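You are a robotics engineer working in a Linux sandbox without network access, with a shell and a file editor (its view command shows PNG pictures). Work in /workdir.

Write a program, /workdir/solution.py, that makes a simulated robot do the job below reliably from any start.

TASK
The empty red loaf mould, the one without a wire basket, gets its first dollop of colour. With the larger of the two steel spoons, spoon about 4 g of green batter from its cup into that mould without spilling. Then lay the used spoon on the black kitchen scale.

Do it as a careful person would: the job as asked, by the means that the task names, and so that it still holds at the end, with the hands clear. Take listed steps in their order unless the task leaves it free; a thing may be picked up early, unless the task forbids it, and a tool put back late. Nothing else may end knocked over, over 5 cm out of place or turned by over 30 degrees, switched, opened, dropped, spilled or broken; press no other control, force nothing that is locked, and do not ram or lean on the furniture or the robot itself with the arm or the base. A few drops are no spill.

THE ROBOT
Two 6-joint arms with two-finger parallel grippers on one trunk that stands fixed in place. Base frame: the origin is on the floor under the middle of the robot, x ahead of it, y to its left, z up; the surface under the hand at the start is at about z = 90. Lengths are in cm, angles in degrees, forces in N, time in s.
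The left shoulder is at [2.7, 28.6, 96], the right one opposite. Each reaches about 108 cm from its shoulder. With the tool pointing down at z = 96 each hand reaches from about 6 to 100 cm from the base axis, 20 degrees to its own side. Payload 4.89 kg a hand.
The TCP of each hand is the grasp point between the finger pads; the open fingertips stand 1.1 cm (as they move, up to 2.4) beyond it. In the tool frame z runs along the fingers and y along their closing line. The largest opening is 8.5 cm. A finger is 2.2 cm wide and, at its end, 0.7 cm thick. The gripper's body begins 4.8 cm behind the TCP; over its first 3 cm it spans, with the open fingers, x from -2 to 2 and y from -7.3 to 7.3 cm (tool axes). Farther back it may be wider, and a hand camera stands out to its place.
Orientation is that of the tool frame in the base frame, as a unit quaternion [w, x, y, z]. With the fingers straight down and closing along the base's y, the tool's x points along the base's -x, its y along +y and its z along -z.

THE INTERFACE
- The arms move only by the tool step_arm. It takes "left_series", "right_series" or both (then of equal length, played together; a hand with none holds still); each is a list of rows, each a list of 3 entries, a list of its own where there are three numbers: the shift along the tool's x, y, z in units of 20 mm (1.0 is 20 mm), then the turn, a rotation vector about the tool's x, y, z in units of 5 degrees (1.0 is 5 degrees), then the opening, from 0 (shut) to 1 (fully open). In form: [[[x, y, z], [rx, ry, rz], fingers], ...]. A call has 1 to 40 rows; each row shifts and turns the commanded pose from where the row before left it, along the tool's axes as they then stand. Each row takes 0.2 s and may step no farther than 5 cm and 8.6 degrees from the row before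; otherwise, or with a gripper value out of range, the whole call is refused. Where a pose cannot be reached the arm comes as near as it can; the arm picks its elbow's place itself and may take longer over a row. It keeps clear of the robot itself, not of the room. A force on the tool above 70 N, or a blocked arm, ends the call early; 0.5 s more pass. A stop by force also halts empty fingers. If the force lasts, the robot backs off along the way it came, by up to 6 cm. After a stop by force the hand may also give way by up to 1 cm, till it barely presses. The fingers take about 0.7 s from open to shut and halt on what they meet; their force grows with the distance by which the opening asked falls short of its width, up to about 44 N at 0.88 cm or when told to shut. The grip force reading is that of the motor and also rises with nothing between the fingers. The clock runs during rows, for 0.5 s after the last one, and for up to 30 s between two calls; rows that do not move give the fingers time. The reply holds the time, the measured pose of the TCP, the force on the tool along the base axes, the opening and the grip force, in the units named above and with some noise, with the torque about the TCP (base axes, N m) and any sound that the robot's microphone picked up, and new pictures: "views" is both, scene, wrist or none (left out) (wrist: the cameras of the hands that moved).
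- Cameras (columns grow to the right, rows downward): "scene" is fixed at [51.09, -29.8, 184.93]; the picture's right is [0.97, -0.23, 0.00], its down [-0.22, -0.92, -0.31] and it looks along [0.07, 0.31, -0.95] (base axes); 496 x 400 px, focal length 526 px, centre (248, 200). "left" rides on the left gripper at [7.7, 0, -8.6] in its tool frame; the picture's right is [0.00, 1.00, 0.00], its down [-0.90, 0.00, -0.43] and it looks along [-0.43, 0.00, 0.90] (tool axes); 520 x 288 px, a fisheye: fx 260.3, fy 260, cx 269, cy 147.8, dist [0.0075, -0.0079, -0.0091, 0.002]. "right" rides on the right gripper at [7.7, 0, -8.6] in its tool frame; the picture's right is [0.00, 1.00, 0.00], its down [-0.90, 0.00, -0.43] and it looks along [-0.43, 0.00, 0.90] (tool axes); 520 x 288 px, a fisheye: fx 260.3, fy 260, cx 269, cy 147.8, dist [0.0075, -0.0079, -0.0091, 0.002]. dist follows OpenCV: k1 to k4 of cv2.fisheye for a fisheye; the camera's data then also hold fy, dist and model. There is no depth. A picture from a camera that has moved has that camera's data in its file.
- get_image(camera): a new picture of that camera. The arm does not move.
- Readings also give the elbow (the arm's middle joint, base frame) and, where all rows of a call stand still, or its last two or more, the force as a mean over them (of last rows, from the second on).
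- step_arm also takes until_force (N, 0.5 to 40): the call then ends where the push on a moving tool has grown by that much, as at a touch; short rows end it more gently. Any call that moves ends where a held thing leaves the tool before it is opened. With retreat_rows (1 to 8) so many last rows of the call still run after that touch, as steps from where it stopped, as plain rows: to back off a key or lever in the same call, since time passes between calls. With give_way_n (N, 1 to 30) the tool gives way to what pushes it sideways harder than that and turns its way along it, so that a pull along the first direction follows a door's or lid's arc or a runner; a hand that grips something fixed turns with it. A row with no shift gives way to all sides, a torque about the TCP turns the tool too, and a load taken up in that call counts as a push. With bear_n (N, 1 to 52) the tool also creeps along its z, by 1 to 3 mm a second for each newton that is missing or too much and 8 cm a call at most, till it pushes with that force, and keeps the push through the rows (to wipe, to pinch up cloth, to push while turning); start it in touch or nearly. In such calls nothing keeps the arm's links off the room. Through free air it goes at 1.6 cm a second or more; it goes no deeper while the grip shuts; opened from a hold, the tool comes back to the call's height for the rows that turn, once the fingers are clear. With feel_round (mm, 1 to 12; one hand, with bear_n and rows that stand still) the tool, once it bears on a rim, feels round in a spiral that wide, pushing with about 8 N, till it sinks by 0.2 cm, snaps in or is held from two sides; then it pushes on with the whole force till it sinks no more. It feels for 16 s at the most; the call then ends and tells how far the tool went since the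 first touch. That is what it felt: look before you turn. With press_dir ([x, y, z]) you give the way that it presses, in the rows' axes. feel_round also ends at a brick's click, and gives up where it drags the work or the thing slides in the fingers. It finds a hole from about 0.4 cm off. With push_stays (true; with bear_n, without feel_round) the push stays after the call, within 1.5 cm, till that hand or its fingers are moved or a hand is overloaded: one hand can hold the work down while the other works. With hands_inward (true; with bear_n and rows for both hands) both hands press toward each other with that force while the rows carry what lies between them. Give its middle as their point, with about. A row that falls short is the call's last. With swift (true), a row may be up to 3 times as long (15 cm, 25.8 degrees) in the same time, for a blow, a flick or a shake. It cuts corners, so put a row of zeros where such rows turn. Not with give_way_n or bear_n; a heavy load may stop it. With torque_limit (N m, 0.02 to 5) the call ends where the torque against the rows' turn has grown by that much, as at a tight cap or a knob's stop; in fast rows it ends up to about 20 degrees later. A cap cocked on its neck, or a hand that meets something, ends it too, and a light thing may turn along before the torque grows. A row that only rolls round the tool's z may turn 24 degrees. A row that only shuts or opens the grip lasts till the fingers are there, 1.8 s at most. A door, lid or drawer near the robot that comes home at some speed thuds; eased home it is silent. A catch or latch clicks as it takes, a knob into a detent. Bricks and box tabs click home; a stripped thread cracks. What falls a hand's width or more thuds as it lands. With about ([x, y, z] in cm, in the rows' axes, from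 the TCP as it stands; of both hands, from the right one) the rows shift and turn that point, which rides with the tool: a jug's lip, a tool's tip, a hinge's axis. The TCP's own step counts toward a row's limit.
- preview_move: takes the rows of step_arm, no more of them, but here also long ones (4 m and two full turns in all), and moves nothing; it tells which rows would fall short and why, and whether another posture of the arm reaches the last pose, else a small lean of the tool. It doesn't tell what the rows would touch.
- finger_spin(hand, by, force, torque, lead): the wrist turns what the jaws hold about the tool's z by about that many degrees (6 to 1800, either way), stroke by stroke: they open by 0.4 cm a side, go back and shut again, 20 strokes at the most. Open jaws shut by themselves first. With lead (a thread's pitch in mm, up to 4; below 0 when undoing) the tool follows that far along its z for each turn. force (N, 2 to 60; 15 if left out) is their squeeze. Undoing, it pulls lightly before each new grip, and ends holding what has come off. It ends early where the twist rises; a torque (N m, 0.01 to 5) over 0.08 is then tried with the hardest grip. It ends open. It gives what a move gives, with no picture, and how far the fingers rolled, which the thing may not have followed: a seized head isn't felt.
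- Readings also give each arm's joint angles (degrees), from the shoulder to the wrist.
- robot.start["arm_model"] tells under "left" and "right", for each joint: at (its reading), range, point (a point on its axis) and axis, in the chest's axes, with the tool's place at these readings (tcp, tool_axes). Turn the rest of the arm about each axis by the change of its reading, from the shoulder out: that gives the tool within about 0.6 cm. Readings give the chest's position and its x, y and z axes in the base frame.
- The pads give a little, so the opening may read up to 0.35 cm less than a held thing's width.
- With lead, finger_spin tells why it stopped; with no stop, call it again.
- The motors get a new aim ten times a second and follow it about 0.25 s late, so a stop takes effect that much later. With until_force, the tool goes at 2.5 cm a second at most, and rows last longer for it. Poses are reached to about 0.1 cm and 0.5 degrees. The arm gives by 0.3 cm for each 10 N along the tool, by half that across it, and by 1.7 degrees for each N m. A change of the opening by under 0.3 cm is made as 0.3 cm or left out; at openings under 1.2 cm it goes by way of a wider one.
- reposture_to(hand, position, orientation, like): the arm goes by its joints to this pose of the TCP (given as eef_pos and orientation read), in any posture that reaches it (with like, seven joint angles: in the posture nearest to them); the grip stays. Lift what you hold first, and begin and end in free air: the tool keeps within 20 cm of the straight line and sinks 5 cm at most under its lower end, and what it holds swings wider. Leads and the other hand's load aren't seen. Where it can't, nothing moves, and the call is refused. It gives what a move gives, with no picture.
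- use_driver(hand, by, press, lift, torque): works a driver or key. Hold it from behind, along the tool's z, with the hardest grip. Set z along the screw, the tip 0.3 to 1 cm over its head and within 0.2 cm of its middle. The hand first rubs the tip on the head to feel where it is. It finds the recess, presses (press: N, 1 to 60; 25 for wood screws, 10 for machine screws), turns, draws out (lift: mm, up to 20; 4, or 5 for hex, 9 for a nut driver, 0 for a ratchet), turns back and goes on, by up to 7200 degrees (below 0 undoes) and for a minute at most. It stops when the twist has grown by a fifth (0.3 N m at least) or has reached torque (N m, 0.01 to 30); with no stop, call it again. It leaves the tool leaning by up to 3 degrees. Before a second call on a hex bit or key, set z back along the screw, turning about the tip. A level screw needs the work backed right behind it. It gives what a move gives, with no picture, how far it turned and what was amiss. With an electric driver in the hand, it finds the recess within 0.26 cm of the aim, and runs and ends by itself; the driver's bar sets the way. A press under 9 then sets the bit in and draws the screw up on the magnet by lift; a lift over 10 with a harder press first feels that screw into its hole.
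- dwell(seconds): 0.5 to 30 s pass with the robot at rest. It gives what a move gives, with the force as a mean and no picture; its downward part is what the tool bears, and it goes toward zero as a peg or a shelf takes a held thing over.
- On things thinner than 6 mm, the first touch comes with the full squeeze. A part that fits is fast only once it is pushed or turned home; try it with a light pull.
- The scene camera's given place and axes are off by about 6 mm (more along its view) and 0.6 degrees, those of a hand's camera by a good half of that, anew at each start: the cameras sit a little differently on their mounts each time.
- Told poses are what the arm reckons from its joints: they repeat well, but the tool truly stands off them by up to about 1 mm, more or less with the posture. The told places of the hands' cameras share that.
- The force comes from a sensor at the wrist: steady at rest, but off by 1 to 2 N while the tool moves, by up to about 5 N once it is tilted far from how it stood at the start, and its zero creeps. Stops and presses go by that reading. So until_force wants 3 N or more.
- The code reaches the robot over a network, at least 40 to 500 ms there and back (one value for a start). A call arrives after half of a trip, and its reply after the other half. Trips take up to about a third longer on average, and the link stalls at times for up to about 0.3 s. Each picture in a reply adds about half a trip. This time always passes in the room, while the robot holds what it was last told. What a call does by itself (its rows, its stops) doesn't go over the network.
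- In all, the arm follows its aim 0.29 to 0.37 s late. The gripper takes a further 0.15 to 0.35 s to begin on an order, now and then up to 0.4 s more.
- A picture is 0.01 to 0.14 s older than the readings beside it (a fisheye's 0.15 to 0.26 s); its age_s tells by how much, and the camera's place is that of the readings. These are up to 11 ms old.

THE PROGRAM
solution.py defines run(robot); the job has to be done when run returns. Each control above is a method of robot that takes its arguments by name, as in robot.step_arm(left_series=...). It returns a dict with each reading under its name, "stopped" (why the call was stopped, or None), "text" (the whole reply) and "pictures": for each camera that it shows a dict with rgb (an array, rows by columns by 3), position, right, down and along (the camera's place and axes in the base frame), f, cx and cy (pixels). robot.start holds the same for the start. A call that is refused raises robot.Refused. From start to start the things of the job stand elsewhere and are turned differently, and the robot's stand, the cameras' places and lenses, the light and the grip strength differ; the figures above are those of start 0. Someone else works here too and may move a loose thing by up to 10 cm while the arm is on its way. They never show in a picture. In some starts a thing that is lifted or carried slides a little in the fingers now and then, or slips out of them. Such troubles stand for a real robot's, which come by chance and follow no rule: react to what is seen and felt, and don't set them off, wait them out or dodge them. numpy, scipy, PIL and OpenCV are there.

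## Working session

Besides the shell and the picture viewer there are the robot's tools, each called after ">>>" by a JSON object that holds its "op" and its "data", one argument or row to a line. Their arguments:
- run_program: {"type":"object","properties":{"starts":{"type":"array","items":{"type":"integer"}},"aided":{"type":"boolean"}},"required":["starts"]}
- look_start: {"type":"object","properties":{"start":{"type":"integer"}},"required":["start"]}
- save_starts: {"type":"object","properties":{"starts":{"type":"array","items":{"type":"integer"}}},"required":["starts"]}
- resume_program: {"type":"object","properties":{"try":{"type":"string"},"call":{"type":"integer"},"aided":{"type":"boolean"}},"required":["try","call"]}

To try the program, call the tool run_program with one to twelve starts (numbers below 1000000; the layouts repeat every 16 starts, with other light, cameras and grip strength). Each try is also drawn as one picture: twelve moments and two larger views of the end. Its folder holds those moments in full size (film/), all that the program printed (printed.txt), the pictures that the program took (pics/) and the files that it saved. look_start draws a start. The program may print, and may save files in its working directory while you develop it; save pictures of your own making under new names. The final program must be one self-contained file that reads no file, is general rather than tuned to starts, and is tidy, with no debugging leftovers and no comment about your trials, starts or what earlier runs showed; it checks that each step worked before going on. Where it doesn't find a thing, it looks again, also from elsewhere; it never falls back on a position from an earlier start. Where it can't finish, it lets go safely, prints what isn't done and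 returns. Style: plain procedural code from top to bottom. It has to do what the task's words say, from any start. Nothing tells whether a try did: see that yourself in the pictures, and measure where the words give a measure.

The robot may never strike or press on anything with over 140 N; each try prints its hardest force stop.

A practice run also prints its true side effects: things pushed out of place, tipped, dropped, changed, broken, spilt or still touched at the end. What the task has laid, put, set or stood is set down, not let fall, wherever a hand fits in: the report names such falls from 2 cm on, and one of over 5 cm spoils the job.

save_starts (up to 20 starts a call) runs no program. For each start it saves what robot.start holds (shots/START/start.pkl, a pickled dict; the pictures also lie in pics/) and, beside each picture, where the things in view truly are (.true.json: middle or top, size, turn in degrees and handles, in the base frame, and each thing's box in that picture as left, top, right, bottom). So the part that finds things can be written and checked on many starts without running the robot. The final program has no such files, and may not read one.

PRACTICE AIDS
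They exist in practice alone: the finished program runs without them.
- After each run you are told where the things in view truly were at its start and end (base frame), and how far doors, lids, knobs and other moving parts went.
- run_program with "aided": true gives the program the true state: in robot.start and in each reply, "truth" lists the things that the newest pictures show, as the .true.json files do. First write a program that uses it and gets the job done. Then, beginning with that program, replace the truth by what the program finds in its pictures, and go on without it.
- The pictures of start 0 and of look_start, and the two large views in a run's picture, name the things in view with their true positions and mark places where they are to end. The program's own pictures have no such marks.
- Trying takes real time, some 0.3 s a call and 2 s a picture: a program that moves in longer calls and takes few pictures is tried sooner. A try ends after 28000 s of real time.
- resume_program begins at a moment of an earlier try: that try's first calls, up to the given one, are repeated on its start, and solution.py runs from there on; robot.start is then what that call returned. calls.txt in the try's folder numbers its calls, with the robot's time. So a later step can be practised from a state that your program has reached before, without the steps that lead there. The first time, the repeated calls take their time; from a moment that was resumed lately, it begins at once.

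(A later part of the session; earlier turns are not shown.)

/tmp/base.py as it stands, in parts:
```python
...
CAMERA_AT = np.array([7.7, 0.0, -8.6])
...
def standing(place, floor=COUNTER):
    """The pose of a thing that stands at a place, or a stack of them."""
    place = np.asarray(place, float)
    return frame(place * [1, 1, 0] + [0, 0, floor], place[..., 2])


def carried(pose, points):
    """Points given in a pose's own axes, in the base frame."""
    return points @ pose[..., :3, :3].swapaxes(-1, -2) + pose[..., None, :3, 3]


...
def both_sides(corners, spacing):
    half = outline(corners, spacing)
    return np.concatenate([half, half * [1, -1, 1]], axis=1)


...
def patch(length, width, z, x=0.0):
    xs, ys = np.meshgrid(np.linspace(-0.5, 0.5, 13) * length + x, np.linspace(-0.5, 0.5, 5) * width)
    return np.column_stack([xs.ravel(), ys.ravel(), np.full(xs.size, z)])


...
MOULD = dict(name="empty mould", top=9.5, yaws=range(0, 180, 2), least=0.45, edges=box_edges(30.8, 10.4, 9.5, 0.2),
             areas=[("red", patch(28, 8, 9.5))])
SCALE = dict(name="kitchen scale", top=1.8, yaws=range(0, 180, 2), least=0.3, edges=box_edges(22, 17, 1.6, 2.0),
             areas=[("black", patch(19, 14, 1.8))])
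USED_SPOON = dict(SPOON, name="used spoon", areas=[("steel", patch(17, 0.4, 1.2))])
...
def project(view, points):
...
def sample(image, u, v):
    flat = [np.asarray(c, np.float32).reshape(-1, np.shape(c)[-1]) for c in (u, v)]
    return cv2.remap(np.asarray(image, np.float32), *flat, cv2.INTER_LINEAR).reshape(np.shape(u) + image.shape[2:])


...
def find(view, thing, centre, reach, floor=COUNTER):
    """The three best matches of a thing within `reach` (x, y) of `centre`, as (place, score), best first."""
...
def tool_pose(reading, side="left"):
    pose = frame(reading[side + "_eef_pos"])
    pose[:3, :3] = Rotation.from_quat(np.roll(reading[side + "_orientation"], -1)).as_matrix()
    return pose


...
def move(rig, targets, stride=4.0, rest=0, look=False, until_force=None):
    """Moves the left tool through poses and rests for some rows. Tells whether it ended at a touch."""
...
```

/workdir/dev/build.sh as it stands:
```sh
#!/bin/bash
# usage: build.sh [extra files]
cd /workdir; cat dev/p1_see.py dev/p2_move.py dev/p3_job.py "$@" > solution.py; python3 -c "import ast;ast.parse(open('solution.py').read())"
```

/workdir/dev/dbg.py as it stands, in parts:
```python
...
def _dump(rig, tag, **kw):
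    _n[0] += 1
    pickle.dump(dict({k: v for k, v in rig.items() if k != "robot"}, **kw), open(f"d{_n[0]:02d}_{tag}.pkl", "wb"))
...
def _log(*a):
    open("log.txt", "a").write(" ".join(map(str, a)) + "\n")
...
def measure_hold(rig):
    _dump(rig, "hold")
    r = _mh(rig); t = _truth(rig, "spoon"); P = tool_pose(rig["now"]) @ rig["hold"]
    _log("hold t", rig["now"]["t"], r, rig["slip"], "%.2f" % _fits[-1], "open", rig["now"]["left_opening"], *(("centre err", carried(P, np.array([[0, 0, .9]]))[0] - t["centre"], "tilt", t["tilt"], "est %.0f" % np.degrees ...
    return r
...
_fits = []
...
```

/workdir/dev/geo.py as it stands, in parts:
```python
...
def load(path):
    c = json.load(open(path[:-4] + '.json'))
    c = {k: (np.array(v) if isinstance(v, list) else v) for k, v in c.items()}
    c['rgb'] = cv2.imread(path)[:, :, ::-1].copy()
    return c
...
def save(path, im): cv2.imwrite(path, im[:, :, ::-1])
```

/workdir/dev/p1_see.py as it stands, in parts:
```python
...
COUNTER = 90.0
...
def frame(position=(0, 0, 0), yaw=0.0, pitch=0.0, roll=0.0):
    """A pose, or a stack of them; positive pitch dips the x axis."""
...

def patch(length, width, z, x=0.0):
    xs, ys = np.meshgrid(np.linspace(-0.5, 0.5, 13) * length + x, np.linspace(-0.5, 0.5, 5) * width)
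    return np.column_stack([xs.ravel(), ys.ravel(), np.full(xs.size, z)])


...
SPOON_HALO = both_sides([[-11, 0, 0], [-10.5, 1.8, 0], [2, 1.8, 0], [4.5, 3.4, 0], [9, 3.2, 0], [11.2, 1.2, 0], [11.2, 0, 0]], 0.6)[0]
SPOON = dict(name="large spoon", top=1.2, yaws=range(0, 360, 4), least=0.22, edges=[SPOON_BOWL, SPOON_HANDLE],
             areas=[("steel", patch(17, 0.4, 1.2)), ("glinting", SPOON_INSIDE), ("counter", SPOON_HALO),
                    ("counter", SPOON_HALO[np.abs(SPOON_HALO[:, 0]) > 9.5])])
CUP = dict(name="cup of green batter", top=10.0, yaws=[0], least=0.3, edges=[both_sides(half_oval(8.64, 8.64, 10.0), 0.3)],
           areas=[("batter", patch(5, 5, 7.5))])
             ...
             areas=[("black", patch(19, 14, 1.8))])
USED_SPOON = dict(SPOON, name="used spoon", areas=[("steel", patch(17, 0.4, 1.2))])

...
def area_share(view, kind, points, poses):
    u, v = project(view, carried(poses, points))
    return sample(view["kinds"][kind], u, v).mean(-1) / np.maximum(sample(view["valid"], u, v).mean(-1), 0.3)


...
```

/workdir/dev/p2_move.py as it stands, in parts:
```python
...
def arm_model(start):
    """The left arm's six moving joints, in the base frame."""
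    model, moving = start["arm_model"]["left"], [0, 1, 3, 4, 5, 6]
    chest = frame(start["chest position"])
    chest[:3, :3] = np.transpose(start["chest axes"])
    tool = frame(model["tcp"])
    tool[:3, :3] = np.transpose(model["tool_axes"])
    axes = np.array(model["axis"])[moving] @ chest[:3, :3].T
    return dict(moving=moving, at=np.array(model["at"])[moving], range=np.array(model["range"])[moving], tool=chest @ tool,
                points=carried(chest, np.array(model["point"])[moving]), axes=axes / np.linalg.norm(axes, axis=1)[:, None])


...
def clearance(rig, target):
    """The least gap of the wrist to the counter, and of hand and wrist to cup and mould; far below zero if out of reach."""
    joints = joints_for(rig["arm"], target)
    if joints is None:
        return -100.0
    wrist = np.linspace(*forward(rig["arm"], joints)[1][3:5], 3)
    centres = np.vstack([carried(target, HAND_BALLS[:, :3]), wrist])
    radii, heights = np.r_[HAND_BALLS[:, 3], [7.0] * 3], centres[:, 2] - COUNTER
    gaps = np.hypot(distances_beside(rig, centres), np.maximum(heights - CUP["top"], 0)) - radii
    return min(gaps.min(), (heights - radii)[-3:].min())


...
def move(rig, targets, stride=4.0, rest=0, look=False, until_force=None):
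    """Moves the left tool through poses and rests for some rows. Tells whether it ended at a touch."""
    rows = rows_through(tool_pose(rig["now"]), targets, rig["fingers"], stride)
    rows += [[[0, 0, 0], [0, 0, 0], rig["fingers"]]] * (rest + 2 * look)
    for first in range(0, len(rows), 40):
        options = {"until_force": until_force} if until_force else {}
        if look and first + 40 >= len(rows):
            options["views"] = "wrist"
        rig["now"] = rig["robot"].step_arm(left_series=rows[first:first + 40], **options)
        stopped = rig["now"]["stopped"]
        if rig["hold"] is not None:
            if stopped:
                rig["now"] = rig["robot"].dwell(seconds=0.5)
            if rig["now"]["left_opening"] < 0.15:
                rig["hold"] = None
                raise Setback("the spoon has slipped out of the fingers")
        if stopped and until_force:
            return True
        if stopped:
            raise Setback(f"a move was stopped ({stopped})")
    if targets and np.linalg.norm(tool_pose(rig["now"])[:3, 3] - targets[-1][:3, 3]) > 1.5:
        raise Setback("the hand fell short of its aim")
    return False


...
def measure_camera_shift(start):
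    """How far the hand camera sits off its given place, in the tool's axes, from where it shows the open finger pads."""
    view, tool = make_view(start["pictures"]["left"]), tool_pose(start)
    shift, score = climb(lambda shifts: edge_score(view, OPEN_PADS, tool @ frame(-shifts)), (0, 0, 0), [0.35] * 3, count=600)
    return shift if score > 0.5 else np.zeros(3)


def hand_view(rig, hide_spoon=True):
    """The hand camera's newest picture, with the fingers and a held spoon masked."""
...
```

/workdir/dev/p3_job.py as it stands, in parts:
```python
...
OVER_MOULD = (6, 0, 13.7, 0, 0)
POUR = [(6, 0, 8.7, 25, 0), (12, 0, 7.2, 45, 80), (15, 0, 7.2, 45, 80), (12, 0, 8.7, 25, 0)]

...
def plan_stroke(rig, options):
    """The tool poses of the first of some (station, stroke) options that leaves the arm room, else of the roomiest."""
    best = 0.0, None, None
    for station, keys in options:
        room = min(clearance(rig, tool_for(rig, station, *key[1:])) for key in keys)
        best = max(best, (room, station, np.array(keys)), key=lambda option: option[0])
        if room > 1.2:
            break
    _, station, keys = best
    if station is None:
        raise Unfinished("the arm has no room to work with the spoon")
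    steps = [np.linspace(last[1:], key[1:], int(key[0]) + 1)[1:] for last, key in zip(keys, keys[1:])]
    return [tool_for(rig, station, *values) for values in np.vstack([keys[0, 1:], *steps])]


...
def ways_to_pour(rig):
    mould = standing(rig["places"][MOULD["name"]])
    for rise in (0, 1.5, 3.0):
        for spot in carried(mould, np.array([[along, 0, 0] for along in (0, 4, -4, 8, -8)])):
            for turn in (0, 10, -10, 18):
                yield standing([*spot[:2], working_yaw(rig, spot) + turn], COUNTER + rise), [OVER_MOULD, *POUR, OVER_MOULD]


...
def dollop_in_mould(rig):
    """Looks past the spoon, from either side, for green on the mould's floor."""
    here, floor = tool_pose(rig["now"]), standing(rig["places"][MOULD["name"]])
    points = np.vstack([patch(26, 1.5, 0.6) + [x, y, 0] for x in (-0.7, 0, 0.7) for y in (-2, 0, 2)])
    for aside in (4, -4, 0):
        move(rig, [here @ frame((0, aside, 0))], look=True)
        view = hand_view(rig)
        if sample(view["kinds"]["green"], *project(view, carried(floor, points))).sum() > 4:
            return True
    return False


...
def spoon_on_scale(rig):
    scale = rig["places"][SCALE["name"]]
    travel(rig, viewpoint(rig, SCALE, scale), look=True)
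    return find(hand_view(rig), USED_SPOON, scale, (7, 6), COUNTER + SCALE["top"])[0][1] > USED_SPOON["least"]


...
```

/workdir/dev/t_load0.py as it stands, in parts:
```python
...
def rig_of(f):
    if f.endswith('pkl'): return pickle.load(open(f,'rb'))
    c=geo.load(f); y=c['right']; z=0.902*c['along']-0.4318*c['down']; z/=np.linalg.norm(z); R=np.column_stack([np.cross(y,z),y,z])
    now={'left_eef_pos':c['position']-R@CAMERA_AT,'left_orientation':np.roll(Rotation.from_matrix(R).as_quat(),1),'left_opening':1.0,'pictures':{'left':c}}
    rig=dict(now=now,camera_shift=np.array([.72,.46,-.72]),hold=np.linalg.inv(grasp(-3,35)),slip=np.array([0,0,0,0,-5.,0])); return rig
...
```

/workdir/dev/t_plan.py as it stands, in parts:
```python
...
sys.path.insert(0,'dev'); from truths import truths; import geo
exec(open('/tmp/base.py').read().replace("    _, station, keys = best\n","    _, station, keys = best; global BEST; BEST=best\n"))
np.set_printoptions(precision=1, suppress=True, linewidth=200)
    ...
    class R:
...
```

```bash
cd /workdir; python3 - <<'E'
p=open('dev/p2_move.py').read(); p=p.replace("[7.0] * 3","[7.5] * 3"); open('dev/p2_move.py','w').write(p)
p=open('dev/p3_job.py').read(); p=p.replace("if room > 1.2:","if room > 0.5:")
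p=p.replace('''    for rise in (0, 1.5, 3.0):
        for spot in carried(mould, np.array([[along, 0, 0] for along in (0, 4, -4, 8, -8)])):
''','''    for spot in carried(mould, np.array([[along, 0, 0] for along in (0, 4, -4, 8, -8)])):
        for rise in (0, 1.5, 3.0):
''')
open('dev/p3_job.py','w').write(p)
E
dev/build.sh; cp solution.py /tmp/base.py; python3 dev/t_plan.py | cut -c1-150 | awk 'NR<=16 || /FAIL/'
cat > /tmp/a.py <<'E'
import pickle,sys,glob
sys.path.insert(0,'dev'); import geo
exec(open('/tmp/base.py').read())
np.set_printoptions(precision=2, suppress=True, linewidth=200)
out=[]
for s in (16,21,24,27,29):
    points = np.vstack([patch(26, 1.5, 0.6) + [x, y, 0] for x in (-0.7, 0, 0.7) for y in (-2, 0, 2)])
    r=[]
    for f in (glob.glob(f'runs/012_start{s}/d*_near_mould.pkl')[0], sorted(glob.glob(f'runs/012_start{s}/d*_load.pkl'))[-1]):
        rig=pickle.load(open(f,'rb')); view=hand_view(rig); floor=standing(rig["places"][MOULD["name"]])
        u,v=project(view, carried(floor, points))
        r.append(sample(view["kinds"]["green"], u,v).sum())
    im=np.clip(view['rgb'][:,130:400]*1.5,0,255).astype(np.uint8); im[view['valid'][:,130:400]==0]//=2
    g=np.dstack([view['kinds']['green'][:,130:400]*255]*3).astype(np.uint8)
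    for a,b in zip(u,v): cv2.circle(g,(int(a-130),int(b)),0,(255,0,0),-1)
    out.append(np.vstack([im,g]))
    c=geo.load(sorted(glob.glob(f'runs/012_start{s}/pics/*left.png'))[-1]); y=c['right']; z=0.902*c['along']-0.4318*c['down']; z/=np.linalg.norm(z); R=np.column_stack([np.cross(y,z),y,z])
    rig['now']={'left_eef_pos':c['position']-R@CAMERA_AT,'left_orientation':np.roll(Rotation.from_matrix(R).as_quat(),1),'left_opening':3.0,'pictures':{'left':c}}; rig['hold']=None
    m=find(hand_view(rig), USED_SPOON, rig['places'][SCALE['name']], (7, 6), 91.8)
    e=pickle.load(open(glob.glob(f'runs/012_start{s}/d*_find_scale.pkl')[0],'rb'))
    m0=find(hand_view(e), USED_SPOON, rig['places'][SCALE['name']], (7, 6), 91.8)
    print(s,np.array(r),m[0],'empty',m0[0][1])
geo.save('v/a.png',cv2.resize(np.hstack(out),None,fx=1.4,fy=1.4))
E
python3 /tmp/a.py
```

```text
0 [58.9 10.6 74. ] [0][ 68.9  28.6 -45. ] [1][ 68.9  28.6 -45. ]
     (0, 0) | dip 2.1 rise 0.0 yaw -69 | pour 1.6 rise 0.0 yaw -55 dy 0 | lay 0.9 rise 0.0 yaw -50 pitch 4
     (1.5, 10) | dip 1.0 rise 0.0 yaw -69 | pour 0.6 rise 0.0 yaw -55 dy 0 | lay 0.7 rise 0.0 yaw -70 pitch 8
     (3, 20) | dip 0.9 rise 0.5 yaw -69 | pour 1.3 rise 1.5 yaw -55 dy 0 | lay 0.6 rise 0.0 yaw -60 pitch 16 0.6s
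1 [ 78.7  62.1 -85. ] [0][ 78.7  62.1 -30. ] [1][ 78.7  62.1 -30. ]
     (0, 0) | dip 2.1 rise 0.0 yaw -51 | pour 1.5 rise 0.0 yaw -49 dy 0 | lay 2.1 rise 0.0 yaw -50 pitch 4
     (1.5, 10) | dip 1.0 rise 0.0 yaw -51 | pour 0.6 rise 0.0 yaw -49 dy 0 | lay 0.9 rise 0.0 yaw -70 pitch 8
     (3, 20) | dip 0.9 rise 0.5 yaw -51 | pour 1.3 rise 1.5 yaw -49 dy 0 | lay 0.7 rise 0.0 yaw -50 pitch 16 0.7s
2 [61.  44.5 16. ] [1][ 65.   38.5 -45. ] [3][ 65.   38.5 -45. ]
     (0, 0) | dip 2.1 rise 0.0 yaw -55 | pour 1.5 rise 0.0 yaw -54 dy 0 | lay 2.9 rise 0.0 yaw -60 pitch 4
     (1.5, 10) | dip 1.0 rise 0.0 yaw -55 | pour 0.6 rise 0.0 yaw -54 dy 0 | lay 1.1 rise 0.0 yaw -60 pitch 8
     (3, 20) | dip 0.9 rise 0.5 yaw -55 | pour 1.3 rise 1.5 yaw -54 dy 0 | lay 2.0 rise 0.0 yaw -60 pitch 16 0.7s
3 [ 79.5  56.4 -36. ] S [0][ 79.5  56.4 -45. ]
     (0, 0) | dip 2.1 rise 0.0 yaw -51 | pour 1.5 rise 0.0 yaw -48 dy 0 | lay 0.6 rise 0.0 yaw -50 pitch 0
     (1.5, 10) | dip 1.0 rise 0.0 yaw -51 | pour 0.6 rise 0.0 yaw -48 dy 0 | lay 0.7 rise 0.0 yaw -50 pitch 8
     (3, 20) | dip 0.9 rise 0.5 yaw -51 | pour 1.3 rise 1.5 yaw -48 dy 0 | lay 1.0 rise 0.0 yaw -50 pitch 16 0.6s
16 [0.   7.37] (array([ 71.93, -26.81, 309.51]), np.float64(0.6225766588003511)) empty 0.249134069210019
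21 [ 0.   15.11] (array([ 76.67, -27.66, 306.94]), np.float64(0.5481210370191273)) empty 0.2620864038872932
24 [ 0.  13.8] (array([ 77.91, -26.74, 279.28]), np.float64(0.6420463511120788)) empty 0.2675765825853099
27 [0.   6.87] (array([ 77.62, -27.61, 308.6 ]), np.float64(0.6198649717742314)) empty 0.27809736125770546
29 [0.   6.01] (array([ 81.77, -21.63, 280.76]), np.float64(0.5776053866763793)) empty 0.2888524569530471
```

View /workdir/v/a.png

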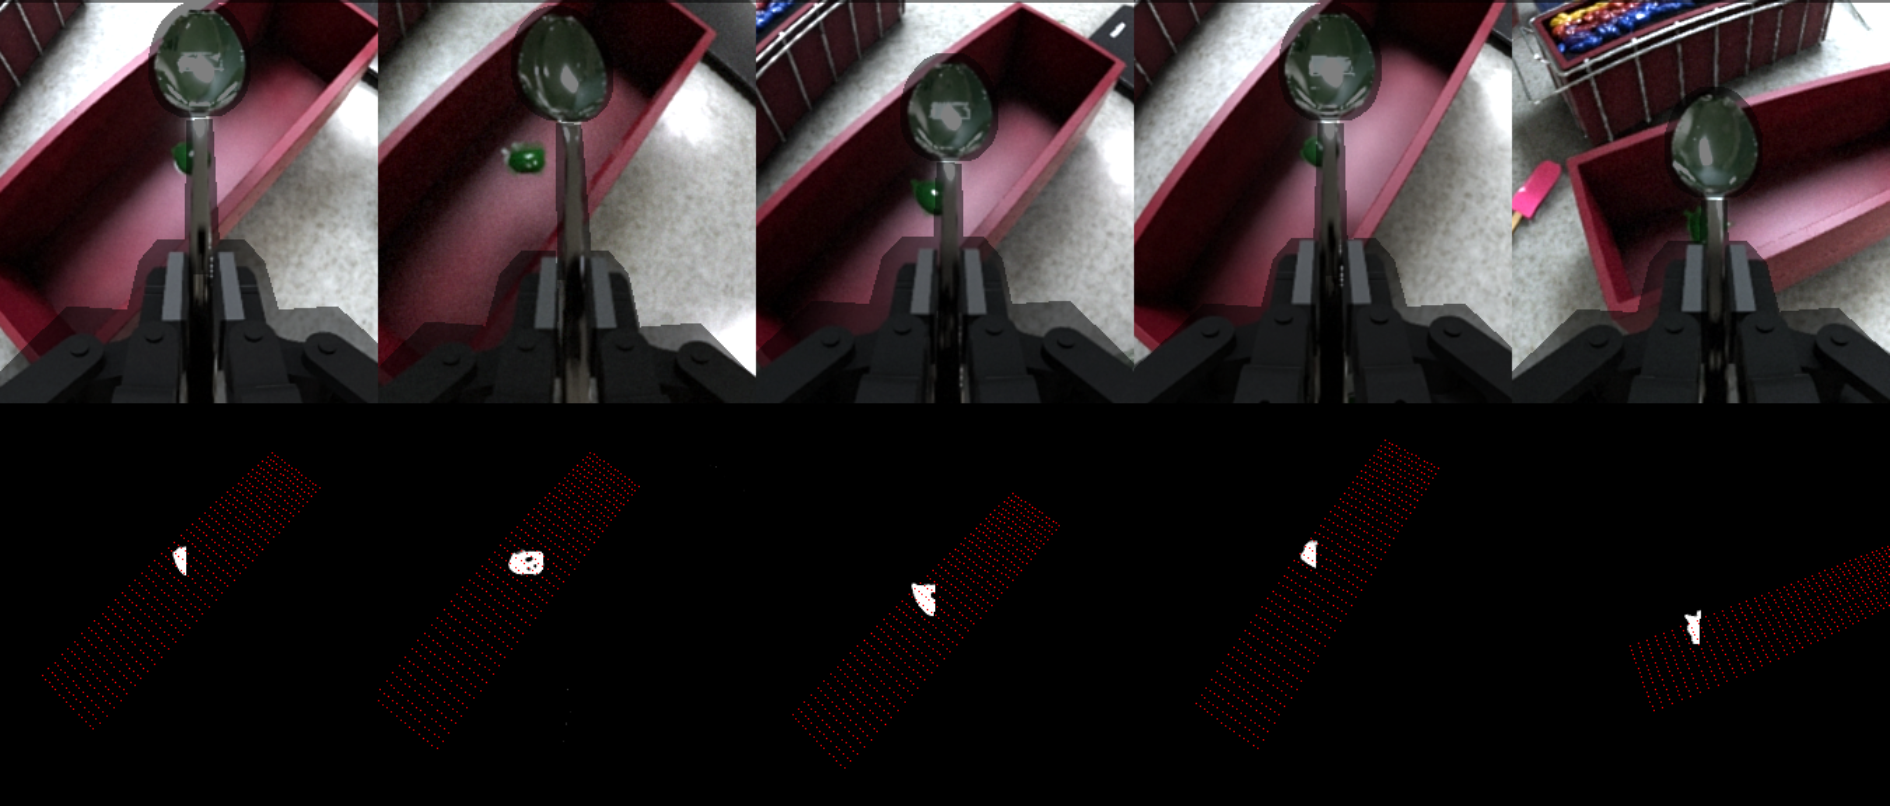

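```bash
cd /workdir; grep -n "patch(" dev/p*.py | cut -c1-170; python3 - <<'E'
p=open('dev/p1_see.py').read()
p=p.replace('''def patch(length, width, z, x=0.0):
    xs, ys = np.meshgrid(np.linspace(-0.5, 0.5, 13) * length + x, np.linspace(-0.5, 0.5, 5) * width)''','''def patch(length, width, z, counts=(13, 5)):
    xs, ys = np.meshgrid(np.linspace(-0.5, 0.5, counts[0]) * length, np.linspace(-0.5, 0.5, counts[1]) * width)''')
p=p.replace('''USED_SPOON = dict(SPOON, name="used spoon", areas=[("steel", patch(17, 0.4, 1.2))])''','''SPOON_ON_PAN = dict(SPOON, least=0.27, areas=SPOON["areas"][:2])''')
open('dev/p1_see.py','w').write(p)
p=open('dev/p3_job.py').read()
p=p.replace("USED_SPOON","SPOON_ON_PAN")
p=p.replace('''    here, floor = tool_pose(rig["now"]), standing(rig["places"][MOULD["name"]])
    points = np.vstack([patch(26, 1.5, 0.6) + [x, y, 0] for x in (-0.7, 0, 0.7) for y in (-2, 0, 2)])
    for aside in (4, -4, 0):
        move(rig, [here @ frame((0, aside, 0))], look=True)
        view = hand_view(rig)
        if sample(view["kinds"]["green"], *project(view, carried(floor, points))).sum() > 4:
            return True
''','''    here, mould = tool_pose(rig["now"]), standing(rig["places"][MOULD["name"]])
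    for aside in (0, 3, -3):
        if aside:
            move(rig, [here @ frame((0, aside, 0))], look=True)
        if area_share(hand_view(rig), "green", patch(28, 8, 0.6, (57, 17)), mould) > 0.005:
            return True
''')
p=p.replace('"""Looks past the spoon, from either side, for green on the mould\'s floor."""','"""Looks for green on the mould\'s floor, if need be from either side of the spoon."""')
p=p.replace("POUR = [(6, 0, 8.7, 25, 0), (12, 0, 7.2, 45, 80), (15, 0, 7.2, 45, 80), (12, 0, 8.7, 25, 0)]","POUR = [(6, 0, 8.7, 25, 0), (12, -0.8, 7.4, 45, 80), (15, -0.8, 7.4, 45, 80), (12, 0, 8.7, 25, 0)]")
open('dev/p3_job.py','w').write(p)
E
dev/build.sh; cp solution.py /tmp/base.py; python3 dev/t_plan.py | cut -c1-150 | awk 'NR<=4 || /FAIL/'
sed -i 's/USED_SPOON/SPOON_ON_PAN/g; s/r.append(sample(view\["kinds"\]\["green"\], u,v).sum())/r.append(100*area_share(view,"green",patch(28, 8, 0.6, (57, 17)),floor))/' /tmp/a.py; python3 /tmp/a.py
cat > dev/fake.py <<'E'

_take = take_spoon
def take_spoon(rig):
    _take(rig)
    if "faked" not in rig:
        g = np.random.default_rng(int(rig["robot"].start["pictures"]["scene"]["rgb"][::7, ::7].sum()))
        rig["faked"] = k = int(g.integers(0, 5))
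        if k < 3:
            a = g.uniform(0, 6.28); d = g.uniform(5, 10) * np.array([np.cos(a), np.sin(a), 0]) + [0, 0, g.uniform(-10, 10) * (k > 0)]
            n = (CUP, MOULD, SCALE)[k]["name"]; rig["places"][n] = rig["places"][n] + d
            print("FAKE", n, d.round(1)); _log("FAKE", n, d)
E
python3 - <<'E'
p=open('/workdir/dev/dbg.py').read()
p=p.replace('''"%.2f" % _fits[-1], "open"''','''"%.2f" % _fits[-1], "open"''')
if "_ps = " not in p:
    p+='''_dm, _sd = dollop_in_mould, set_down
def dollop_in_mould(rig):
    r = _dm(rig); _dump(rig, "dollop"); _log("dollop", r, rig["now"]["t"]); return r
def set_down(rig, target):
    _log("set_down", target[:3, 3], "lean %.0f" % np.degrees(np.arccos(-target[2, 2]))); return _sd(rig, target)
_ps = 0
'''
open('/workdir/dev/dbg.py','w').write(p)
E
dev/build.sh dev/dbg.py dev/fake.py
```

```text
dev/p1_see.py:90:def patch(length, width, z, x=0.0):
dev/p1_see.py:105:             areas=[("steel", patch(17, 0.4, 1.2)), ("glinting", SPOON_INSIDE), ("counter", SPOON_HALO),
dev/p1_see.py:108:           areas=[("batter", patch(5, 5, 7.5))])
dev/p1_see.py:110:             areas=[("red", patch(28, 8, 9.5))])
dev/p1_see.py:112:             areas=[("black", patch(19, 14, 1.8))])
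dev/p1_see.py:113:USED_SPOON = dict(SPOON, name="used spoon", areas=[("steel", patch(17, 0.4, 1.2))])
dev/p2_move.py:141:        low = np.vstack([low, carried(rig["hold"], patch(18.9, 2, 0))])
dev/p3_job.py:25:    points = carried(standing(places), patch(24, 7, 0))
dev/p3_job.py:182:    points = np.vstack([patch(26, 1.5, 0.6) + [x, y, 0] for x in (-0.7, 0, 0.7) for y in (-2, 0, 2)])
0 [58.9 10.6 74. ] [0][ 68.9  28.6 -45. ] [1][ 68.9  28.6 -45. ]
     (0, 0) | dip 2.1 rise 0.0 yaw -69 | pour 1.7 rise 0.0 yaw -55 dy 0 | lay 0.9 rise 0.0 yaw -50 pitch 4
     (1.5, 10) | dip 1.0 rise 0.0 yaw -69 | pour 0.9 rise 0.0 yaw -55 dy 0 | lay 0.7 rise 0.0 yaw -70 pitch 8
     (3, 20) | dip 0.9 rise 0.5 yaw -69 | pour 0.7 rise 0.0 yaw -37 dy 0 | lay 0.6 rise 0.0 yaw -60 pitch 16 0.8s
16 [0.   1.06] (array([ 71.94, -26.82, 309.58]), np.float64(0.4867924768211992)) empty 0.3401693385740257
21 [0.   2.43] (array([ 76.66, -27.67, 306.96]), np.float64(0.4952144790186366)) empty 0.2791027914418012
24 [0.   2.45] (array([ 77.91, -26.74, 279.38]), np.float64(0.5639667815281253)) empty 0.31659136420841055
27 [0.   1.15] (array([ 77.61, -27.61, 308.5 ]), np.float64(0.4800702670160973)) empty 0.1941073459184341
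29 [0.   1.28] (array([ 81.75, -21.58, 280.79]), np.float64(0.5122537762392152)) empty 0.2156743489937981
```

```bash
cd /workdir; cat > /tmp/a.py <<'E'
import pickle,sys,glob
sys.path.insert(0,'dev'); import geo
exec(open('/tmp/base.py').read())
np.set_printoptions(precision=2, suppress=True, linewidth=200)
H=both_sides([[-8, 1.6, 0], [2, 1.6, 0], [4.5, 3.0, 0], [6, 3.0, 0]], 0.6)[0]
V=[SPOON["areas"][:1], SPOON["areas"][:1]+[("black",H)], SPOON["areas"][:2]+[("black",H)]]
for s in (16,21,24,27,29):
    rig=pickle.load(open(glob.glob(f'runs/012_start{s}/d*_near_scale.pkl')[0],'rb'))
    c=geo.load(sorted(glob.glob(f'runs/012_start{s}/pics/*left.png'))[-1]); y=c['right']; z=0.902*c['along']-0.4318*c['down']; z/=np.linalg.norm(z); R=np.column_stack([np.cross(y,z),y,z])
    rig['now']={'left_eef_pos':c['position']-R@CAMERA_AT,'left_orientation':np.roll(Rotation.from_matrix(R).as_quat(),1),'left_opening':3.0,'pictures':{'left':c}}; rig['hold']=None
    print(s,np.array([find(hand_view(rig), dict(SPOON,areas=a), rig['places'][SCALE['name']], (6, 4), 91.8)[0][1] for a in V]))
for f in sorted(glob.glob('runs/01[12]*/d*_find_scale.pkl')):
    e=pickle.load(open(f,'rb'))
    print(f[5:16],np.array([find(hand_view(e), dict(SPOON,areas=a), e['spot'], (6, 4), 91.8)[0][1] for a in V]))
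E
python3 /tmp/a.py
```

```text
16 [0.62 0.54 0.42]
21 [0.55 0.43 0.38]
24 [0.64 0.64 0.56]
27 [0.62 0.54 0.42]
29 [0.58 0.58 0.51]
011_start0/ [0.35 0.19 0.16]
011_start11 [0.32 0.17 0.14]
011_start14 [0.34 0.16 0.14]
012_start16 [0.24 0.17 0.13]
012_start18 [0.25 0.13 0.09]
012_start21 [0.24 0.14 0.11]
012_start24 [0.26 0.18 0.07]
012_start27 [0.25 0.18 0.11]
012_start29 [0.16 0.14 0.08]
```

```bash
cd /workdir; python3 - <<'E'
p=open('dev/p1_see.py').read()
p=p.replace('''SPOON_ON_PAN = dict(SPOON, least=0.27, areas=SPOON["areas"][:2])''','''SPOON_ON_PAN = dict(SPOON, least=0.25, areas=[SPOON["areas"][0], ("black", SPOON_HALO[np.abs(SPOON_HALO[:, 0]) < 7])])''')
open('dev/p1_see.py','w').write(p)
p=open('dev/p3_job.py').read()
p=p.replace("scale, (7, 6), COUNTER","scale, (6, 4), COUNTER")
open('dev/p3_job.py','w').write(p)
E
dev/build.sh; cp solution.py /tmp/base.py; sed -i 's/^V=.*/V=[SPOON_ON_PAN["areas"]]/' /tmp/a.py; python3 /tmp/a.py | tr '\n' ' '; python3 -m pyflakes solution.py 2>/dev/null; dev/build.sh dev/dbg.py dev/fake.py
```

```text
16 [0.53] 21 [0.43] 24 [0.64] 27 [0.52] 29 [0.58] 011_start0/ [0.2] 011_start11 [0.18] 011_start14 [0.16] 012_start16 [0.15] 012_start18 [0.14] 012_start21 [0.15] 012_start24 [0.17] 012_start27 [0.16] 012_start29 [0.13] 
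```

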